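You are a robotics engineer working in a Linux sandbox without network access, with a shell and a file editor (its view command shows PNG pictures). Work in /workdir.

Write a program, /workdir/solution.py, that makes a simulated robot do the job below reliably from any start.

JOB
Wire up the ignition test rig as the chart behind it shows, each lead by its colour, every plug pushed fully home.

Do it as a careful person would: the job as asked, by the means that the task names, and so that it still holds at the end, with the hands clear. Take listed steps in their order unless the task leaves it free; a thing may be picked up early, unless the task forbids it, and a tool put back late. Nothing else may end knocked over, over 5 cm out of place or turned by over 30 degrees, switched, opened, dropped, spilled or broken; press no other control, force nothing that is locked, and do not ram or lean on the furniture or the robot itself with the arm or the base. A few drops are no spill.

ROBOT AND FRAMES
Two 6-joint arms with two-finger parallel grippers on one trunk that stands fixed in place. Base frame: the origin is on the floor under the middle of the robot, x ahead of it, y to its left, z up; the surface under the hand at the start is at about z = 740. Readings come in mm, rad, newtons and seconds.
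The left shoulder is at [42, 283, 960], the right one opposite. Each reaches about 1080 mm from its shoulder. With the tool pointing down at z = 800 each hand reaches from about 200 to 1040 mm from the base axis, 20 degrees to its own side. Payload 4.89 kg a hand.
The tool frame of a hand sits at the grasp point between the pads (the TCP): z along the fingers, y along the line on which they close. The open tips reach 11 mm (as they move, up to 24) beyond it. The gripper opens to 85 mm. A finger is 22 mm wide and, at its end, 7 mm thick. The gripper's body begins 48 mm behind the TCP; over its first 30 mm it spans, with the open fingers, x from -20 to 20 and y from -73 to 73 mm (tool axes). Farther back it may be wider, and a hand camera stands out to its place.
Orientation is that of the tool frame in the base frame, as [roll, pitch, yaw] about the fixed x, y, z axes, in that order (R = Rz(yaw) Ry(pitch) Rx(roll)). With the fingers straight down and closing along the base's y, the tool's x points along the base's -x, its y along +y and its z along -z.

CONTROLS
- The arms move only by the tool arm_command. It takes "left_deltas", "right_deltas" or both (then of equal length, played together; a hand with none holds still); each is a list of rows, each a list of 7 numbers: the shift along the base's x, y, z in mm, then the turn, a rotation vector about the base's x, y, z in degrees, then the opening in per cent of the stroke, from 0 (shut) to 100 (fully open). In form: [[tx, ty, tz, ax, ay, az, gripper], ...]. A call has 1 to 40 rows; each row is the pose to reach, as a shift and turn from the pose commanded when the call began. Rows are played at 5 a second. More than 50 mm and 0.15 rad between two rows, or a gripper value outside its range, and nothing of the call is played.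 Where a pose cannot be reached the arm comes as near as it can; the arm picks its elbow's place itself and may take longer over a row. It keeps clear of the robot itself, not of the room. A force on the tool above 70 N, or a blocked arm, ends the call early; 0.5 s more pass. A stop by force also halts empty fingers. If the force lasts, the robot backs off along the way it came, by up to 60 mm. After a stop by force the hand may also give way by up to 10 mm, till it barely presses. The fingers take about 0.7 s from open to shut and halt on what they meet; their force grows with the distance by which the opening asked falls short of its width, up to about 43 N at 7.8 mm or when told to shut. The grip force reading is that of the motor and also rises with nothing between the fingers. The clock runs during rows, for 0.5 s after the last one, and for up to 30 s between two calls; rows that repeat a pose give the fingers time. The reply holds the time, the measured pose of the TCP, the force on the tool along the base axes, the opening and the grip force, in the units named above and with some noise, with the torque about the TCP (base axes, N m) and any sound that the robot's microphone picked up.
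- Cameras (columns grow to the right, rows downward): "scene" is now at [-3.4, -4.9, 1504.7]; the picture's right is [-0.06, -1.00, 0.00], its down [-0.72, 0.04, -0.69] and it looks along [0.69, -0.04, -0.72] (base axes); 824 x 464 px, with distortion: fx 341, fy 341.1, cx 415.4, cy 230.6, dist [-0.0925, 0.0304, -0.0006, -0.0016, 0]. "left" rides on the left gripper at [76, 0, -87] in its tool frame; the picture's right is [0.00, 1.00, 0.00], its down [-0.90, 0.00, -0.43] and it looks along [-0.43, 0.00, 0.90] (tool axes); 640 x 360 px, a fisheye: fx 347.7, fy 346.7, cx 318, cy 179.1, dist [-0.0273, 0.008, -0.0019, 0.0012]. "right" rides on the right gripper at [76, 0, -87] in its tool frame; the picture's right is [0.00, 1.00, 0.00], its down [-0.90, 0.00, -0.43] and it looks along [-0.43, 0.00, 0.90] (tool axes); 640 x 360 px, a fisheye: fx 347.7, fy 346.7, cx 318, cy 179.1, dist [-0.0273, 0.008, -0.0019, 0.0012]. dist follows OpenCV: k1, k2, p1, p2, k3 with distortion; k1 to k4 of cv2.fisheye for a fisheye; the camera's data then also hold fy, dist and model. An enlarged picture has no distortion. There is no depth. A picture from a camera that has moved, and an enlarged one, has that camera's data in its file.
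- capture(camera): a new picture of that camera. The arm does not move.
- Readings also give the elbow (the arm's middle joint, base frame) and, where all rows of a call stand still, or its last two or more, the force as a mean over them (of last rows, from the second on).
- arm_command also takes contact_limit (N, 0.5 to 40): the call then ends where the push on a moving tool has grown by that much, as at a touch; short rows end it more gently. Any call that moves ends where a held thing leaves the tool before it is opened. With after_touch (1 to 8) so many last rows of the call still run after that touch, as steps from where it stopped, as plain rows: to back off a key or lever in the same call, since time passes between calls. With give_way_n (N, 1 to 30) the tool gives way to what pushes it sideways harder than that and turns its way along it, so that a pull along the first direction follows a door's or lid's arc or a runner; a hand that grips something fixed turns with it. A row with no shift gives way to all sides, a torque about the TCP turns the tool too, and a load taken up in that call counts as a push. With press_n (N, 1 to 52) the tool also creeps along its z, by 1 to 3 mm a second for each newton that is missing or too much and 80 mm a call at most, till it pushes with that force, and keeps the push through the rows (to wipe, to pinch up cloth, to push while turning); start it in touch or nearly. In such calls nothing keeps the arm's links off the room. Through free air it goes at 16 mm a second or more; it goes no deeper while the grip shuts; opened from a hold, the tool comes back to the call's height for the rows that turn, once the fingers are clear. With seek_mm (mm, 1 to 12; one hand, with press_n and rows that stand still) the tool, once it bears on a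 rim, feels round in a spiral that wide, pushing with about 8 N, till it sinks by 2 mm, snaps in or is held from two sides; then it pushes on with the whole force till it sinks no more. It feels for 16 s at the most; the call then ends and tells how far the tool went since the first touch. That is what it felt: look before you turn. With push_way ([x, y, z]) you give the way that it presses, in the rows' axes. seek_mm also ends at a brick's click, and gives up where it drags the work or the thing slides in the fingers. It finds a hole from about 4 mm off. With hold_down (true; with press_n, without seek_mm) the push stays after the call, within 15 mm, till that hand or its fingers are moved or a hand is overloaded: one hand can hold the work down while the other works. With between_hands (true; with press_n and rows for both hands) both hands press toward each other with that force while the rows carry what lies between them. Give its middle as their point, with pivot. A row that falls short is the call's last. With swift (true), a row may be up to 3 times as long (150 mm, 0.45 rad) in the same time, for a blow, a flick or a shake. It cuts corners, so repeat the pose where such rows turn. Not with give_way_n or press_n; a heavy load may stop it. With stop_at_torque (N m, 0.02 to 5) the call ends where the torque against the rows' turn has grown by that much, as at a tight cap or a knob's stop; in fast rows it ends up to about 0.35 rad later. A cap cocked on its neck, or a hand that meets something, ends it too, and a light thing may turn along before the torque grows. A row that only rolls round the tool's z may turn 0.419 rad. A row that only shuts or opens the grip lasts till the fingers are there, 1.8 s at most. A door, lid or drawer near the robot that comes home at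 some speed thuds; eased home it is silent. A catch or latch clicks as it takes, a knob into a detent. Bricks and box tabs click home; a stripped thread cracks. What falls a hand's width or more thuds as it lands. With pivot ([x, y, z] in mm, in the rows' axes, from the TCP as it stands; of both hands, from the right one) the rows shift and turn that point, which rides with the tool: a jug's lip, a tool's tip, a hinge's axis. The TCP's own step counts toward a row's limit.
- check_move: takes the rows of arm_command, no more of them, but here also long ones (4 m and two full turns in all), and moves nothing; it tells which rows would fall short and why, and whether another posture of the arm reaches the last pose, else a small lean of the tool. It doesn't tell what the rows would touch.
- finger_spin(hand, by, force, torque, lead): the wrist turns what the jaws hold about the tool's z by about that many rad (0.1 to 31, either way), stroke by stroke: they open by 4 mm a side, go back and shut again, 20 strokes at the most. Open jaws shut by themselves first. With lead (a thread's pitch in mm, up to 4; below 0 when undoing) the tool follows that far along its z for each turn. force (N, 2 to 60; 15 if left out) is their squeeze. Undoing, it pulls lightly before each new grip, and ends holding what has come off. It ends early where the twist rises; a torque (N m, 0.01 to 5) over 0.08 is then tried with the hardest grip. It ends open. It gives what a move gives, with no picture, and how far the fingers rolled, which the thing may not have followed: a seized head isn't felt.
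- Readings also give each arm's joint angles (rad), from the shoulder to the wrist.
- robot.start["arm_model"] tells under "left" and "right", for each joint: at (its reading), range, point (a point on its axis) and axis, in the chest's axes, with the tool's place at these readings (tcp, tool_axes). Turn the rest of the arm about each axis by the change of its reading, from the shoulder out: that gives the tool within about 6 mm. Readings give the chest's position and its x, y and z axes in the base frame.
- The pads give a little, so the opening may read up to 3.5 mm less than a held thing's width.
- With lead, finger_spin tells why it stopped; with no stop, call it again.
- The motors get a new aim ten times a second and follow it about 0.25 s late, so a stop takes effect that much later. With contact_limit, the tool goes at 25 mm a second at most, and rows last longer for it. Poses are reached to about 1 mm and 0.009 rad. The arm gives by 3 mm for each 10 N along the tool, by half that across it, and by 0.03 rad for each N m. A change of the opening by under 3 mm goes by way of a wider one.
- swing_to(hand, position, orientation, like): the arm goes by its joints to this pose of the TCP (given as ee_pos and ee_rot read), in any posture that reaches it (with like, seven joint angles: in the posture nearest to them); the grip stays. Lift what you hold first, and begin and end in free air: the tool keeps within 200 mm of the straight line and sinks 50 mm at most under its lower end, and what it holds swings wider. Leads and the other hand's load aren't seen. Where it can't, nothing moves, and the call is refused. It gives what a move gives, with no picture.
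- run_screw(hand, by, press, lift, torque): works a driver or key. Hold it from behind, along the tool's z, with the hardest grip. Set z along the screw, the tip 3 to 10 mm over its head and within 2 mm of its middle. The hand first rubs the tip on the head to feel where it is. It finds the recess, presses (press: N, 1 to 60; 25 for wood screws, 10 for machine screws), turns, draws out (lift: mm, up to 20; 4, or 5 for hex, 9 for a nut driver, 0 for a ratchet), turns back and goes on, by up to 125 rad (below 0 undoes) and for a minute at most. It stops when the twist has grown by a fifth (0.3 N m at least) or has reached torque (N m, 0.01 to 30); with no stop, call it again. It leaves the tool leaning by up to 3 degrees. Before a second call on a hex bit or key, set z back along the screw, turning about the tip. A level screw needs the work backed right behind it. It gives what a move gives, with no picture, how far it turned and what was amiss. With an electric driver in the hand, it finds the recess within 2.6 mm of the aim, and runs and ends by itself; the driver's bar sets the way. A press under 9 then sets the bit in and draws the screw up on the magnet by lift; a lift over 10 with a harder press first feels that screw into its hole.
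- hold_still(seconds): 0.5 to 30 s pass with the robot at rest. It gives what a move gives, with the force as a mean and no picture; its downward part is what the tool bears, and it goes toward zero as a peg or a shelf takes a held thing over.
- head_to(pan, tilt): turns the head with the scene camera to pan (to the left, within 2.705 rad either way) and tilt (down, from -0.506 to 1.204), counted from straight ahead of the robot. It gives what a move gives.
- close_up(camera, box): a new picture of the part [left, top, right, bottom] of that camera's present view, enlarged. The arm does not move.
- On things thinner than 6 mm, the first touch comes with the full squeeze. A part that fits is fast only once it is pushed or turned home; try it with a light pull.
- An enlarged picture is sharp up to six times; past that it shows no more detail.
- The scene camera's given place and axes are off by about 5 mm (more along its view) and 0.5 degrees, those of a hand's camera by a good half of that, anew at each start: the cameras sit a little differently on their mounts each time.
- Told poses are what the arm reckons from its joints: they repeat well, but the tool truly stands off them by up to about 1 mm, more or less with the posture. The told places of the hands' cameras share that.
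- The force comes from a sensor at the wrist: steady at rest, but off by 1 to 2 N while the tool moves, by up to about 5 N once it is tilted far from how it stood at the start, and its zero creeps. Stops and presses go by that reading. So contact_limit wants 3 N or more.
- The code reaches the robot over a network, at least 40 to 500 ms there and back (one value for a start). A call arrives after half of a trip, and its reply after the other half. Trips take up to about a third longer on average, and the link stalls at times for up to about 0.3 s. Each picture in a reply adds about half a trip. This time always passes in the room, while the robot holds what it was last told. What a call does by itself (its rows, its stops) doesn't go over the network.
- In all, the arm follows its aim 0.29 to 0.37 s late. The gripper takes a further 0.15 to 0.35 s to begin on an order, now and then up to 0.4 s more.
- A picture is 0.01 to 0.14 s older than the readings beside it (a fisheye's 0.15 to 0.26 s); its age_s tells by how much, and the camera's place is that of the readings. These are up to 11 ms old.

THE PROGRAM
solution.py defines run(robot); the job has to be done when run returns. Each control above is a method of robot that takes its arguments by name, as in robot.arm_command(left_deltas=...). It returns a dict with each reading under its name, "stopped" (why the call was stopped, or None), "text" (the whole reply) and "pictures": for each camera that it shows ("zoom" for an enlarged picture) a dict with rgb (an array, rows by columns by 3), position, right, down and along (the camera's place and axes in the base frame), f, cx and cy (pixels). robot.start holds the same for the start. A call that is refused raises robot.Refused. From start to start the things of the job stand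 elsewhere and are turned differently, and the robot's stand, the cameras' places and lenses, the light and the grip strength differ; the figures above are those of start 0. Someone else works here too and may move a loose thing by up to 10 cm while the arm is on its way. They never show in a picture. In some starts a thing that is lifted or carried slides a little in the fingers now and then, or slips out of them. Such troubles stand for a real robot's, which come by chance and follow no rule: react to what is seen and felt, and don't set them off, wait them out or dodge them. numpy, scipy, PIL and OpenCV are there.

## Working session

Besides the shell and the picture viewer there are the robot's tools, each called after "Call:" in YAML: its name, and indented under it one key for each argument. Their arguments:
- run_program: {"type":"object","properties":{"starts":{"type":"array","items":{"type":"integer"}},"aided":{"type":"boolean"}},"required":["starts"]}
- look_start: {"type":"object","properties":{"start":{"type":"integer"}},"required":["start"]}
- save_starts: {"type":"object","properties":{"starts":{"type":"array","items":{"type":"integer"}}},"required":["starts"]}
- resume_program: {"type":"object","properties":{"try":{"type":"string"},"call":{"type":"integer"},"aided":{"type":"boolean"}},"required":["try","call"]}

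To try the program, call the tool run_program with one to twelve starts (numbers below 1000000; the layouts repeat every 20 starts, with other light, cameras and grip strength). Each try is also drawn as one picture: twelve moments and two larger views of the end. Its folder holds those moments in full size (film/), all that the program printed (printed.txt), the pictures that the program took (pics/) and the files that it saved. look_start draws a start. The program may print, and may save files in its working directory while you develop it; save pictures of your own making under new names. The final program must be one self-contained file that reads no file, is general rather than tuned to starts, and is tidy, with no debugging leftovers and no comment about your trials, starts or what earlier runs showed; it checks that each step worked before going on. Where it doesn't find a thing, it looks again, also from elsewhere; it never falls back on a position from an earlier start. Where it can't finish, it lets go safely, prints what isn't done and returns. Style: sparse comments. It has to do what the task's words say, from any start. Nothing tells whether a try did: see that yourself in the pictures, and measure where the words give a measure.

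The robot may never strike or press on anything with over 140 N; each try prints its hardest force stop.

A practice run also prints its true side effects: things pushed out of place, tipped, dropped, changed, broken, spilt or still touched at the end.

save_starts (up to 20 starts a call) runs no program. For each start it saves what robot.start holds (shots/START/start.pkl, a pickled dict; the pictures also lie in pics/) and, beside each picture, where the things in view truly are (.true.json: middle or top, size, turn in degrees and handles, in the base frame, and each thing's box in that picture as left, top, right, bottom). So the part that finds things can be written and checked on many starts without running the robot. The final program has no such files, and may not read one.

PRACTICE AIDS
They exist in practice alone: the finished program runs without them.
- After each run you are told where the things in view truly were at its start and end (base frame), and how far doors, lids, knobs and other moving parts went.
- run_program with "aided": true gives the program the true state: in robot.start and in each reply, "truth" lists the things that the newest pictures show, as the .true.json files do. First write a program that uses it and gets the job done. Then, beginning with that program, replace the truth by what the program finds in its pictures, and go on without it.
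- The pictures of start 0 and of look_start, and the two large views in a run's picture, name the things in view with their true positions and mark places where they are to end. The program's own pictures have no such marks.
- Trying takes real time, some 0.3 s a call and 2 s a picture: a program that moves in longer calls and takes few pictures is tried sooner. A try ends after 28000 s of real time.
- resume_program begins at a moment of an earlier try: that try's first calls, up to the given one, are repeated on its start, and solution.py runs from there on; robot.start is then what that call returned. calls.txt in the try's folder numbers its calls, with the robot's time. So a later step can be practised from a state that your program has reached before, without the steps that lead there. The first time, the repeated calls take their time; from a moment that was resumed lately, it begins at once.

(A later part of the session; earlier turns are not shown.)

Call:
run_program:
  starts: [112,113,114,115,116,117,118,119,120,121,123,127]

```text
start 112: the program ran to its end; ended at 748 s after 308 calls; force stops 0; side effects: none; picture: runs/014_start112/film.png
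truly, at the start (base frame, mm): red lead middle [550.0, 226.0, 743.0]; red plug middle [666.0, 252.0, 746.0], turned -91.0 degrees; red plug middle [666.0, 196.0, 747.0], turned -92.0 degrees; blue lead middle [556.0, 338.0, 743.0]; blue plug middle [675.0, 350.0, 746.0], turned -98.0 degrees; blue plug middle [667.0, 295.0, 746.0], turned -98.0 degrees; green lead middle [586.0, 166.0, 744.0]; green plug middle [698.0, 125.0, 746.0], turned -124.0 degrees; green plug middle [667.0, 78.0, 746.0], turned -124.0 degrees; yellow lead middle [533.0, -177.0, 743.0]; yellow plug middle [626.0, -103.0, 746.0], turned -65.0 degrees; yellow plug middle [650.0, -154.0, 746.0], turned -65.0 degrees; white lead middle [535.0, 44.0, 743.0]; white plug middle [653.0, 27.0, 746.0], turned -112.0 degrees; white plug middle [632.0, -25.0, 746.0], turned -112.0 degrees; round magnet middle [650.0, -288.0, 754.0], turned 90.0 degrees
truly, at the end (base frame, mm): red lead middle [640.0, 237.0, 766.0]; red plug middle [749.0, 325.0, 785.0], turned -90.0 degrees; red plug middle [749.0, 145.0, 785.0], turned -90.0 degrees; blue lead middle [637.0, 233.0, 761.0]; blue plug middle [749.0, 285.0, 785.0], turned -90.0 degrees; blue plug middle [749.0, 185.0, 785.0], turned -90.0 degrees; green lead middle [663.0, 151.0, 765.0]; green plug middle [749.0, 245.0, 785.0], turned -90.0 degrees; green plug middle [749.0, 65.0, 785.0], turned -90.0 degrees; yellow lead middle [648.0, -6.0, 764.0]; yellow plug middle [749.0, 105.0, 785.0], turned -90.0 degrees; yellow plug middle [749.0, -125.0, 785.0], turned -90.0 degrees; white lead middle [637.0, -8.0, 760.0]; white plug middle [749.0, 25.0, 785.0], turned -90.0 degrees; white plug middle [749.0, -45.0, 785.0], turned -90.0 degrees; black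 grommet middle [575.0, 493.0, 760.0], turned 90.0 degrees
All ten plugs are home.

start 113: the program ran to its end; ended at 489 s after 260 calls; force stops 0; side effects: none; picture: runs/014_start113/film.png
truly, at the start (base frame, mm): red lead middle [549.0, 191.0, 747.0]; red plug middle [664.0, 155.0, 746.0], turned -123.0 degrees; red plug middle [634.0, 108.0, 746.0], turned -123.0 degrees; blue lead middle [458.0, 189.0, 743.0]; blue plug middle [567.0, 238.0, 746.0], turned -80.0 degrees; blue plug middle [577.0, 183.0, 746.0], turned -80.0 degrees; green lead middle [489.0, 34.0, 743.0]; green plug middle [607.0, 46.0, 746.0], turned -98.0 degrees; green plug middle [600.0, -9.0, 746.0], turned -98.0 degrees; yellow lead middle [460.0, -160.0, 743.0]; yellow plug middle [569.0, -207.0, 746.0], turned -127.0 degrees; yellow plug middle [535.0, -251.0, 746.0], turned -127.0 degrees; white lead middle [532.0, -78.0, 743.0]; white plug middle [648.0, -48.0, 746.0], turned -89.0 degrees; white plug middle [648.0, -104.0, 746.0], turned -89.0 degrees; round magnet middle [600.0, -388.0, 754.0], turned 90.0 degrees
truly, at the end (base frame, mm): red lead middle [589.0, 133.0, 767.0]; red plug middle [699.0, 225.0, 785.0], turned -90.0 degrees; red plug middle [699.0, 45.0, 785.0], turned -90.0 degrees; blue lead middle [586.0, 137.0, 762.0]; blue plug middle [699.0, 185.0, 785.0], turned -90.0 degrees; blue plug middle [699.0, 85.0, 785.0], turned -90.0 degrees; green lead middle [591.0, 56.0, 762.0]; green plug middle [699.0, 145.0, 785.0], turned -90.0 degrees; green plug middle [699.0, -35.0, 785.0], turned -90.0 degrees; yellow lead middle [597.0, -111.0, 768.0]; yellow plug middle [699.0, 5.0, 785.0], turned -90.0 degrees; yellow plug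 middle [699.0, -225.0, 785.0], turned -90.0 degrees; white lead middle [586.0, -110.0, 762.0]; white plug middle [699.0, -75.0, 785.0], turned -90.0 degrees; white plug middle [699.0, -145.0, 785.0], turned -90.0 degrees; black grommet middle [525.0, 393.0, 760.0], turned 90.0 degrees
All ten plugs are home.

start 114: the program ran to its end; ended at 492 s after 250 calls; force stops 0; side effects: none; picture: runs/014_start114/film.png
truly, at the start (base frame, mm): red lead middle [572.0, 144.0, 743.0]; red plug middle [691.0, 146.0, 746.0], turned -103.0 degrees; red plug middle [679.0, 92.0, 746.0], turned -103.0 degrees; blue lead middle [531.0, 272.0, 743.0]; blue plug middle [650.0, 275.0, 746.0], turned -102.0 degrees; blue plug middle [639.0, 220.0, 746.0], turned -102.0 degrees; green lead middle [550.0, 37.0, 743.0]; green plug middle [669.0, 35.0, 746.0], turned -104.0 degrees; green plug middle [655.0, -19.0, 746.0], turned -104.0 degrees; yellow lead middle [572.0, -288.0, 743.0]; yellow plug middle [647.0, -195.0, 746.0], turned -53.0 degrees; yellow plug middle [681.0, -240.0, 746.0], turned -52.0 degrees; white lead middle [577.0, -180.0, 743.0]; white plug middle [652.0, -87.0, 746.0], turned -53.0 degrees; white plug middle [686.0, -132.0, 746.0], turned -53.0 degrees; black grommet middle [575.0, 393.0, 760.0], turned 90.0 degrees
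truly, at the end (base frame, mm): red lead middle [640.0, 136.0, 766.0]; red plug middle [749.0, 225.0, 785.0], turned -90.0 degrees; red plug middle [749.0, 45.0, 785.0], turned -90.0 degrees; blue lead middle [636.0, 133.0, 762.0]; blue plug middle [749.0, 185.0, 785.0], turned -90.0 degrees; blue plug middle [749.0, 85.0, 785.0], turned -90.0 degrees; green lead middle [641.0, 57.0, 762.0]; green plug middle [749.0, 145.0, 785.0], turned -90.0 degrees; green plug middle [749.0, -35.0, 785.0], turned -90.0 degrees; yellow lead middle [647.0, -111.0, 767.0]; yellow plug middle [749.0, 5.0, 785.0], turned -90.0 degrees; yellow plug middle [749.0, -225.0, 785.0], turned -90.0 degrees; white lead middle [636.0, -113.0, 762.0]; white plug middle [749.0, -75.0, 785.0], turned -90.0 degrees; white plug middle [749.0, -145.0, 785.0], turned -90.0 degrees; black grommet middle [575.0, 393.0, 760.0], turned 90.0 degrees
All ten plugs are home.

start 115: the program ran to its end; ended at 558 s after 268 calls; force stops 0; side effects: none; picture: runs/014_start115/film.png
truly, at the start (base frame, mm): red lead middle [593.0, 183.0, 743.0]; red plug middle [711.0, 169.0, 746.0], turned -110.0 degrees; red plug middle [691.0, 116.0, 746.0], turned -110.0 degrees; blue lead middle [557.0, 350.0, 743.0]; blue plug middle [677.0, 352.0, 746.0], turned -103.0 degrees; blue plug middle [664.0, 297.0, 746.0], turned -103.0 degrees; green lead middle [551.0, 24.0, 743.0]; green plug middle [665.0, 60.0, 746.0], turned -87.0 degrees; green plug middle [668.0, 4.0, 746.0], turned -87.0 degrees; yellow lead middle [586.0, -137.0, 743.0]; yellow plug middle [705.0, -142.0, 746.0], turned -106.0 degrees; yellow plug middle [689.0, -196.0, 746.0], turned -106.0 degrees; white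 lead middle [530.0, -13.0, 745.0]; white plug middle [643.0, -46.0, 746.0], turned -119.0 degrees; white plug middle [620.0, -91.0, 746.0], turned -116.0 degrees; black grommet middle [575.0, 443.0, 760.0], turned 90.0 degrees
truly, at the end (base frame, mm): red lead middle [640.0, 184.0, 765.0]; red plug middle [749.0, 275.0, 785.0], turned -90.0 degrees; red plug middle [749.0, 95.0, 785.0], turned -90.0 degrees; blue lead middle [636.0, 184.0, 762.0]; blue plug middle [749.0, 235.0, 785.0], turned -90.0 degrees; blue plug middle [749.0, 135.0, 785.0], turned -90.0 degrees; green lead middle [642.0, 106.0, 762.0]; green plug middle [749.0, 195.0, 785.0], turned -90.0 degrees; green plug middle [749.0, 15.0, 785.0], turned -90.0 degrees; yellow lead middle [647.0, -60.0, 767.0]; yellow plug middle [749.0, 55.0, 785.0], turned -90.0 degrees; yellow plug middle [749.0, -175.0, 785.0], turned -90.0 degrees; white lead middle [637.0, -59.0, 762.0]; white plug middle [749.0, -25.0, 785.0], turned -90.0 degrees; white plug middle [749.0, -95.0, 785.0], turned -90.0 degrees; black grommet middle [575.0, 443.0, 760.0], turned 90.0 degrees
All ten plugs are home.

start 116: the program ran to its end; ended at 524 s after 260 calls; force stops 0; side effects: none; picture: runs/014_start116/film.png
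truly, at the start (base frame, mm): red lead middle [543.0, 72.0, 743.0]; red plug middle [651.0, 123.0, 746.0], turned -79.0 degrees; red plug middle [662.0, 68.0, 746.0], turned -79.0 degrees; blue lead middle [590.0, 253.0, 743.0]; blue plug middle [705.0, 223.0, 746.0], turned -118.0 degrees; blue plug middle [679.0, 174.0, 746.0], turned -118.0 degrees; green lead middle [592.0, -93.0, 744.0]; green plug middle [674.0, -6.0, 746.0], turned -57.0 degrees; green plug middle [705.0, -53.0, 746.0], turned -57.0 degrees; yellow lead middle [550.0, -301.0, 743.0]; yellow plug middle [654.0, -244.0, 746.0], turned -75.0 degrees; yellow plug middle [668.0, -298.0, 746.0], turned -75.0 degrees; white lead middle [547.0, -151.0, 743.0]; white plug middle [663.0, -124.0, 746.0], turned -91.0 degrees; white plug middle [662.0, -180.0, 746.0], turned -91.0 degrees; black grommet middle [575.0, 343.0, 760.0], turned 90.0 degrees
truly, at the end (base frame, mm): red lead middle [640.0, 84.0, 765.0]; red plug middle [749.0, 175.0, 785.0], turned -90.0 degrees; red plug middle [749.0, -5.0, 785.0], turned -90.0 degrees; blue lead middle [636.0, 84.0, 761.0]; blue plug middle [749.0, 135.0, 785.0], turned -90.0 degrees; blue plug middle [749.0, 35.0, 785.0], turned -90.0 degrees; green lead middle [641.0, 3.0, 762.0]; green plug middle [749.0, 95.0, 785.0], turned -90.0 degrees; green plug middle [749.0, -85.0, 785.0], turned -90.0 degrees; yellow lead middle [649.0, -160.0, 762.0]; yellow plug middle [749.0, -45.0, 785.0], turned -90.0 degrees; yellow plug middle [749.0, -275.0, 785.0], turned -90.0 degrees; white lead middle [636.0, -157.0, 762.0]; white plug middle [749.0, -125.0, 785.0], turned -90.0 degrees; white plug middle [749.0, -195.0, 785.0], turned -90.0 degrees; white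 terminal block middle [575.0, 430.0, 760.0], turned 0.0 degrees
All ten plugs are home.

start 117: the program ran to its end; ended at 560 s after 278 calls; force stops 0; side effects: none; picture: runs/014_start117/film.png
truly, at the start (base frame, mm): red lead middle [572.0, 183.0, 744.0]; red plug middle [687.0, 142.0, 746.0], turned -120.0 degrees; red plug middle [653.0, 100.0, 746.0], turned -120.0 degrees; blue lead middle [570.0, 220.0, 744.0]; blue plug middle [657.0, 293.0, 746.0], turned -74.0 degrees; blue plug middle [692.0, 243.0, 746.0], turned -61.0 degrees; green lead middle [564.0, 23.0, 743.0]; green plug middle [682.0, 34.0, 746.0], turned -98.0 degrees; green plug middle [674.0, -21.0, 746.0], turned -98.0 degrees; yellow lead middle [520.0, -269.0, 743.0]; yellow plug middle [615.0, -197.0, 746.0], turned -66.0 degrees; yellow plug middle [637.0, -249.0, 746.0], turned -66.0 degrees; white lead middle [581.0, -139.0, 743.0]; white plug middle [688.0, -87.0, 746.0], turned -78.0 degrees; white plug middle [700.0, -141.0, 746.0], turned -78.0 degrees; black grommet middle [575.0, 393.0, 760.0], turned 90.0 degrees
truly, at the end (base frame, mm): red lead middle [641.0, 136.0, 763.0]; red plug middle [749.0, 225.0, 785.0], turned -90.0 degrees; red plug middle [749.0, 45.0, 785.0], turned -90.0 degrees; blue lead middle [636.0, 131.0, 764.0]; blue plug middle [749.0, 185.0, 785.0], turned -90.0 degrees; blue plug middle [749.0, 85.0, 785.0], turned -90.0 degrees; green lead middle [641.0, 55.0, 762.0]; green plug middle [749.0, 145.0, 785.0], turned -90.0 degrees; green plug middle [749.0, -35.0, 785.0], turned -90.0 degrees; yellow lead middle [647.0, -111.0, 767.0]; yellow plug middle [749.0, 5.0, 785.0], turned -90.0 degrees; yellow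 plug middle [749.0, -225.0, 785.0], turned -90.0 degrees; white lead middle [636.0, -108.0, 762.0]; white plug middle [749.0, -75.0, 785.0], turned -90.0 degrees; white plug middle [749.0, -145.0, 785.0], turned -90.0 degrees; black grommet middle [575.0, 393.0, 760.0], turned 90.0 degrees
All ten plugs are home.

start 118: the program ran to its end; ended at 548 s after 250 calls; force stops 0; side effects: none; picture: runs/014_start118/film.png
truly, at the start (base frame, mm): red lead middle [538.0, 174.0, 743.0]; red plug middle [637.0, 241.0, 746.0], turned -69.0 degrees; red plug middle [656.0, 189.0, 746.0], turned -69.0 degrees; blue lead middle [600.0, 290.0, 743.0]; blue plug middle [715.0, 304.0, 746.0], turned -90.0 degrees; blue plug middle [715.0, 248.0, 746.0], turned -90.0 degrees; green lead middle [590.0, 176.0, 747.0]; green plug middle [700.0, 130.0, 746.0], turned -126.0 degrees; green plug middle [668.0, 85.0, 746.0], turned -126.0 degrees; yellow lead middle [546.0, -133.0, 744.0]; yellow plug middle [665.0, -125.0, 746.0], turned -99.0 degrees; yellow plug middle [656.0, -179.0, 746.0], turned -100.0 degrees; white lead middle [529.0, -57.0, 744.0]; white plug middle [620.0, 19.0, 746.0], turned -64.0 degrees; white plug middle [645.0, -32.0, 746.0], turned -64.0 degrees; black grommet middle [575.0, 493.0, 760.0], turned 90.0 degrees
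truly, at the end (base frame, mm): red lead middle [640.0, 233.0, 765.0]; red plug middle [749.0, 325.0, 785.0], turned -90.0 degrees; red plug middle [749.0, 145.0, 785.0], turned -90.0 degrees; blue lead middle [637.0, 245.0, 761.0]; blue plug middle [749.0, 285.0, 785.0], turned -90.0 degrees; blue plug middle [749.0, 185.0, 785.0], turned -90.0 degrees; green lead middle [641.0, 157.0, 765.0]; green plug middle [749.0, 245.0, 785.0], turned -90.0 degrees; green plug middle [749.0, 65.0, 785.0], turned -90.0 degrees; yellow lead middle [648.0, -8.0, 764.0]; yellow plug middle [749.0, 105.0, 785.0], turned -90.0 degrees; yellow plug middle [749.0, -125.0, 785.0], turned -90.0 degrees; white lead middle [636.0, -8.0, 762.0]; white plug middle [749.0, 25.0, 785.0], turned -90.0 degrees; white plug middle [749.0, -45.0, 785.0], turned -90.0 degrees; black grommet middle [575.0, 493.0, 760.0], turned 90.0 degrees
All ten plugs are home.

start 119: the program ran to its end; ended at 476 s after 254 calls; force stops 0; side effects: none; picture: runs/014_start119/film.png
truly, at the start (base frame, mm): red lead middle [523.0, 168.0, 744.0]; red plug middle [637.0, 125.0, 747.0], turned -124.0 degrees; red plug middle [594.0, 70.0, 746.0], turned -132.0 degrees; blue lead middle [526.0, 184.0, 744.0]; blue plug middle [629.0, 237.0, 746.0], turned -81.0 degrees; blue plug middle [650.0, 177.0, 746.0], turned -77.0 degrees; green lead middle [538.0, -40.0, 745.0]; green plug middle [650.0, 3.0, 746.0], turned -85.0 degrees; green plug middle [654.0, -52.0, 746.0], turned -83.0 degrees; yellow lead middle [541.0, -305.0, 743.0]; yellow plug middle [643.0, -247.0, 746.0], turned -70.0 degrees; yellow plug middle [662.0, -300.0, 746.0], turned -70.0 degrees; white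 lead middle [544.0, -89.0, 743.0]; white plug middle [658.0, -123.0, 746.0], turned -119.0 degrees; white plug middle [631.0, -171.0, 746.0], turned -120.0 degrees; round magnet middle [600.0, -388.0, 754.0], turned 90.0 degrees
truly, at the end (base frame, mm): red lead middle [592.0, 134.0, 762.0]; red plug middle [699.0, 225.0, 785.0], turned -90.0 degrees; red plug middle [699.0, 45.0, 785.0], turned -90.0 degrees; blue lead middle [587.0, 146.0, 763.0]; blue plug middle [699.0, 185.0, 785.0], turned -90.0 degrees; blue plug middle [699.0, 85.0, 785.0], turned -89.0 degrees; green lead middle [592.0, 56.0, 762.0]; green plug middle [699.0, 145.0, 785.0], turned -90.0 degrees; green plug middle [699.0, -35.0, 785.0], turned -90.0 degrees; yellow lead middle [597.0, -106.0, 767.0]; yellow plug middle [699.0, 5.0, 785.0], turned -90.0 degrees; yellow plug middle [699.0, -225.0, 785.0], turned -90.0 degrees; white lead middle [586.0, -106.0, 762.0]; white plug middle [699.0, -75.0, 785.0], turned -90.0 degrees; white plug middle [699.0, -145.0, 785.0], turned -90.0 degrees; black grommet middle [525.0, 393.0, 760.0], turned 90.0 degrees
All ten plugs are home.

start 120: the program ran to its end; ended at 586 s after 298 calls; force stops 0; side effects: none; picture: runs/014_start120/film.png
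truly, at the start (base frame, mm): red lead middle [639.0, 76.0, 744.0]; red plug middle [729.0, 153.0, 746.0], turned -65.0 degrees; red plug middle [756.0, 103.0, 746.0], turned -63.0 degrees; blue lead middle [628.0, 307.0, 743.0]; blue plug middle [746.0, 274.0, 746.0], turned -125.0 degrees; blue plug middle [714.0, 228.0, 746.0], turned -125.0 degrees; green lead middle [596.0, 46.0, 743.0]; green plug middle [714.0, 28.0, 747.0], turned -112.0 degrees; green plug middle [692.0, -24.0, 746.0], turned -112.0 degrees; yellow lead middle [637.0, -291.0, 743.0]; yellow plug middle [732.0, -220.0, 746.0], turned -67.0 degrees; yellow plug middle [754.0, -271.0, 746.0], turned -67.0 degrees; white lead middle [637.0, -109.0, 743.0]; white plug middle [754.0, -90.0, 746.0], turned -94.0 degrees; white plug middle [750.0, -145.0, 746.0], turned -94.0 degrees; black grommet middle [625.0, 393.0, 760.0], turned 90.0 degrees
truly, at the end (base frame, mm): red lead middle [690.0, 137.0, 765.0]; red plug middle [799.0, 225.0, 785.0], turned -90.0 degrees; red plug middle [799.0, 45.0, 785.0], turned -90.0 degrees; blue lead middle [687.0, 125.0, 761.0]; blue plug middle [799.0, 185.0, 785.0], turned -90.0 degrees; blue plug middle [799.0, 85.0, 785.0], turned -90.0 degrees; green lead middle [691.0, 58.0, 763.0]; green plug middle [799.0, 145.0, 785.0], turned -90.0 degrees; green plug middle [799.0, -35.0, 785.0], turned -91.0 degrees; yellow lead middle [697.0, -109.0, 768.0]; yellow plug middle [799.0, 5.0, 785.0], turned -90.0 degrees; yellow plug middle [799.0, -225.0, 785.0], turned -90.0 degrees; white lead middle [686.0, -107.0, 762.0]; white plug middle [799.0, -75.0, 785.0], turned -90.0 degrees; white plug middle [799.0, -145.0, 785.0], turned -90.0 degrees;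 black grommet middle [625.0, 393.0, 760.0], turned 90.0 degrees
All ten plugs are home.

start 121: the program ran to its end; ended at 495 s after 264 calls; force stops 0; side effects: none; picture: runs/014_start121/film.png
truly, at the start (base frame, mm): red lead middle [543.0, 205.0, 744.0]; red plug middle [671.0, 230.0, 746.0], turned -88.0 degrees; red plug middle [647.0, 173.0, 746.0], turned -89.0 degrees; blue lead middle [594.0, 397.0, 743.0]; blue plug middle [711.0, 418.0, 746.0], turned -93.0 degrees; blue plug middle [708.0, 363.0, 746.0], turned -93.0 degrees; green lead middle [536.0, 121.0, 745.0]; green plug middle [659.0, 138.0, 746.0], turned -93.0 degrees; green plug middle [643.0, 78.0, 746.0], turned -97.0 degrees; yellow lead middle [590.0, -141.0, 743.0]; yellow plug middle [709.0, -154.0, 746.0], turned -110.0 degrees; yellow plug middle [690.0, -207.0, 746.0], turned -110.0 degrees; white lead middle [574.0, 31.0, 743.0]; white plug middle [692.0, 14.0, 746.0], turned -111.0 degrees; white plug middle [671.0, -39.0, 746.0], turned -114.0 degrees; round magnet middle [650.0, -288.0, 754.0], turned 90.0 degrees
truly, at the end (base frame, mm): red lead middle [640.0, 233.0, 766.0]; red plug middle [749.0, 325.0, 785.0], turned -90.0 degrees; red plug middle [749.0, 145.0, 785.0], turned -90.0 degrees; blue lead middle [636.0, 233.0, 761.0]; blue plug middle [749.0, 285.0, 785.0], turned -90.0 degrees; blue plug middle [749.0, 185.0, 785.0], turned -90.0 degrees; green lead middle [641.0, 155.0, 763.0]; green plug middle [749.0, 245.0, 785.0], turned -90.0 degrees; green plug middle [749.0, 65.0, 785.0], turned -90.0 degrees; yellow lead middle [647.0, -9.0, 766.0]; yellow plug middle [749.0, 105.0, 785.0], turned -90.0 degrees; yellow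 plug middle [749.0, -125.0, 785.0], turned -90.0 degrees; white lead middle [636.0, -9.0, 761.0]; white plug middle [749.0, 25.0, 785.0], turned -90.0 degrees; white plug middle [749.0, -45.0, 785.0], turned -90.0 degrees; black grommet middle [575.0, 493.0, 760.0], turned 90.0 degrees
All ten plugs are home.

start 123: the program ran to its end; ended at 570 s after 268 calls; force stops 0; side effects: none; picture: runs/014_start123/film.png
truly, at the start (base frame, mm): red lead middle [674.0, 207.0, 744.0]; red plug middle [796.0, 263.0, 746.0], turned -78.0 degrees; red plug middle [774.0, 203.0, 746.0], turned -73.0 degrees; blue lead middle [680.0, 402.0, 743.0]; blue plug middle [794.0, 365.0, 746.0], turned -123.0 degrees; blue plug middle [763.0, 318.0, 746.0], turned -123.0 degrees; green lead middle [679.0, 110.0, 744.0]; green plug middle [799.0, 117.0, 746.0], turned -99.0 degrees; green plug middle [787.0, 63.0, 746.0], turned -102.0 degrees; yellow lead middle [601.0, -113.0, 743.0]; yellow plug middle [719.0, -85.0, 746.0], turned -85.0 degrees; yellow plug middle [715.0, -139.0, 746.0], turned -94.0 degrees; white lead middle [671.0, -7.0, 743.0]; white plug middle [777.0, 21.0, 746.0], turned -88.0 degrees; white plug middle [796.0, -29.0, 746.0], turned -92.0 degrees; black grommet middle [675.0, 493.0, 760.0], turned 90.0 degrees
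truly, at the end (base frame, mm): red lead middle [741.0, 239.0, 766.0]; red plug middle [849.0, 325.0, 785.0], turned -90.0 degrees; red plug middle [849.0, 145.0, 785.0], turned -90.0 degrees; blue lead middle [736.0, 229.0, 762.0]; blue plug middle [849.0, 285.0, 785.0], turned -90.0 degrees; blue plug middle [849.0, 185.0, 785.0], turned -90.0 degrees; green lead middle [741.0, 155.0, 763.0]; green plug middle [849.0, 245.0, 785.0], turned -90.0 degrees; green plug middle [849.0, 65.0, 785.0], turned -90.0 degrees; yellow lead middle [747.0, -10.0, 767.0]; yellow plug middle [849.0, 105.0, 785.0], turned -90.0 degrees; yellow plug middle [849.0, -125.0, 785.0], turned -90.0 degrees; white lead middle [736.0, -7.0, 762.0]; white plug middle [849.0, 25.0, 785.0], turned -90.0 degrees; white plug middle [849.0, -45.0, 785.0], turned -90.0 degrees; black grommet middle [675.0, 493.0, 760.0], turned 90.0 degrees
All ten plugs are home.

start 127: the program ran to its end; ended at 585 s after 310 calls; force stops 0; side effects: none; picture: runs/014_start127/film.png
truly, at the start (base frame, mm): red lead middle [550.0, 105.0, 744.0]; red plug middle [643.0, 167.0, 746.0], turned -71.0 degrees; red plug middle [678.0, 115.0, 747.0], turned -73.0 degrees; blue lead middle [595.0, 279.0, 743.0]; blue plug middle [711.0, 306.0, 746.0], turned -91.0 degrees; blue plug middle [710.0, 250.0, 746.0], turned -91.0 degrees; green lead middle [551.0, 82.0, 744.0]; green plug middle [671.0, 51.0, 746.0], turned -118.0 degrees; green plug middle [635.0, 6.0, 746.0], turned -115.0 degrees; yellow lead middle [576.0, -195.0, 743.0]; yellow plug middle [695.0, -182.0, 746.0], turned -97.0 degrees; yellow plug middle [688.0, -237.0, 746.0], turned -97.0 degrees; white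 lead middle [551.0, -39.0, 743.0]; white plug middle [670.0, -52.0, 746.0], turned -110.0 degrees; white plug middle [650.0, -105.0, 746.0], turned -110.0 degrees; black grommet middle [575.0, 443.0, 760.0], turned 90.0 degrees
truly, at the end (base frame, mm): red lead middle [641.0, 185.0, 762.0]; red plug middle [749.0, 275.0, 785.0], turned -90.0 degrees; red plug middle [749.0, 95.0, 785.0], turned -90.0 degrees; blue lead middle [637.0, 187.0, 759.0]; blue plug middle [749.0, 235.0, 785.0], turned -90.0 degrees; blue plug middle [749.0, 135.0, 785.0], turned -90.0 degrees; green lead middle [641.0, 110.0, 763.0]; green plug middle [749.0, 195.0, 785.0], turned -89.0 degrees; green plug middle [749.0, 15.0, 785.0], turned -91.0 degrees; yellow lead middle [650.0, -66.0, 764.0]; yellow plug middle [749.0, 55.0, 785.0], turned -90.0 degrees; yellow plug middle [749.0, -175.0, 785.0], turned -90.0 degrees; white lead middle [636.0, -57.0, 761.0]; white plug middle [749.0, -25.0, 785.0], turned -90.0 degrees; white plug middle [749.0, -95.0, 785.0], turned -90.0 degrees; black grommet middle [575.0, 443.0, 760.0], turned 90.0 degrees
All ten plugs are home.
```

```bash
cd /workdir && md5sum solution.py && ls runs/014_start127 runs/014_start127/film | head -40; sed -n '40,46p' runs/014_start127/calls.txt; ls runs/014_start127/pics | head -8; for d in runs/014_start*; do echo -n "$d pics $(ls $d/pics/*.png | wc -l); "; done; echo; cat runs/014_start127/printed.txt | cut -c1-200 | tail -3
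python3 - <<'EOF'
import glob,cv2,numpy as np
p=sorted(glob.glob('/workdir/runs/014_start127/pics/*zoom*.png'))
ims=[cv2.imread(f) for f in [p[1]]+p[-4:]]
W=1200
top=cv2.resize(ims[0],(int(ims[0].shape[1]*330/ims[0].shape[0]),330)); top=np.pad(top,((0,0),(0,max(W-top.shape[1],0)),(0,0)))[:,:W]
row=np.hstack([cv2.resize(i,(300,200)) for i in ims[1:]])
cv2.imwrite('/workdir/pics/final_check.png',np.vstack([top,row]))
EOF
```

```text
6ad7ff0dcb64f668bb366492bcfbeb64  solution.py
runs/014_start127:
calls.txt
film
film.png
pics
printed.txt
solution.py

runs/014_start127/film:
00_0s.png
01_18s.png
02_46s.png
03_78s.png
04_108s.png
05_139s.png
06_187s.png
07_240s.png
08_300s.png
09_388s.png
10_487s.png
11_585s.png
40 53.8 s arm_command
41 55.5 s arm_command
42 66.2 s arm_command
43 68.0 s arm_command
44 69.5 s arm_command
45 71.9 s arm_command
46 72.0 s close_up
000_left.json
000_left.png
000_right.json
000_right.png
000_scene.json
000_scene.png
005_scene.json
005_scene.png
runs/014_start112 pics 99; runs/014_start113 pics 86; runs/014_start114 pics 84; runs/014_start115 pics 90; runs/014_start116 pics 86; runs/014_start117 pics 92; runs/014_start118 pics 85; runs/014_start119 pics 86; runs/014_start120 pics 95; runs/014_start121 pics 86; runs/014_start123 pics 88; runs/014_start127 pics 99; 
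All ten plugs are home.
```

View /workdir/pics/final_check.png

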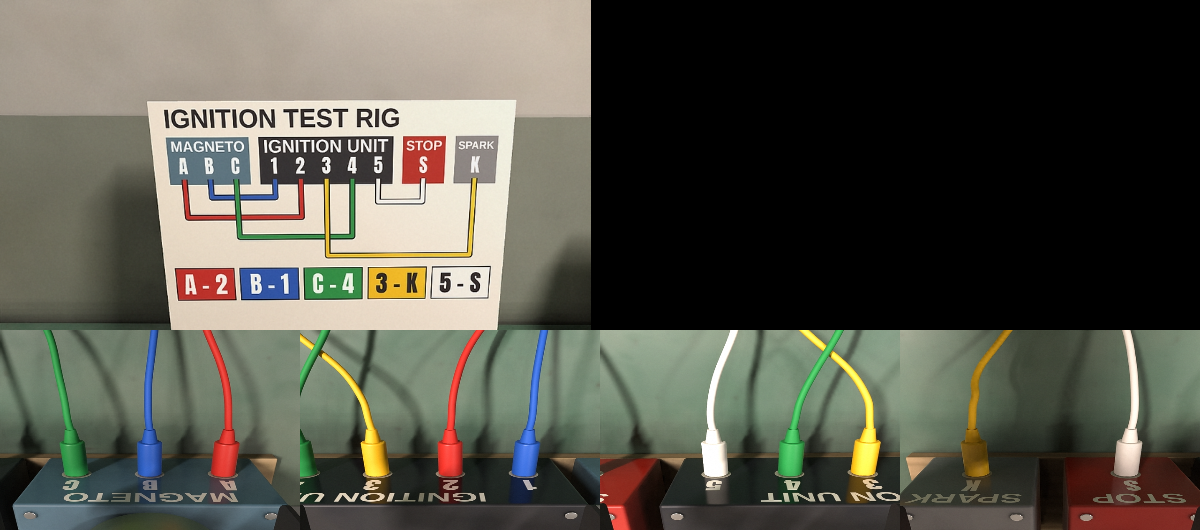

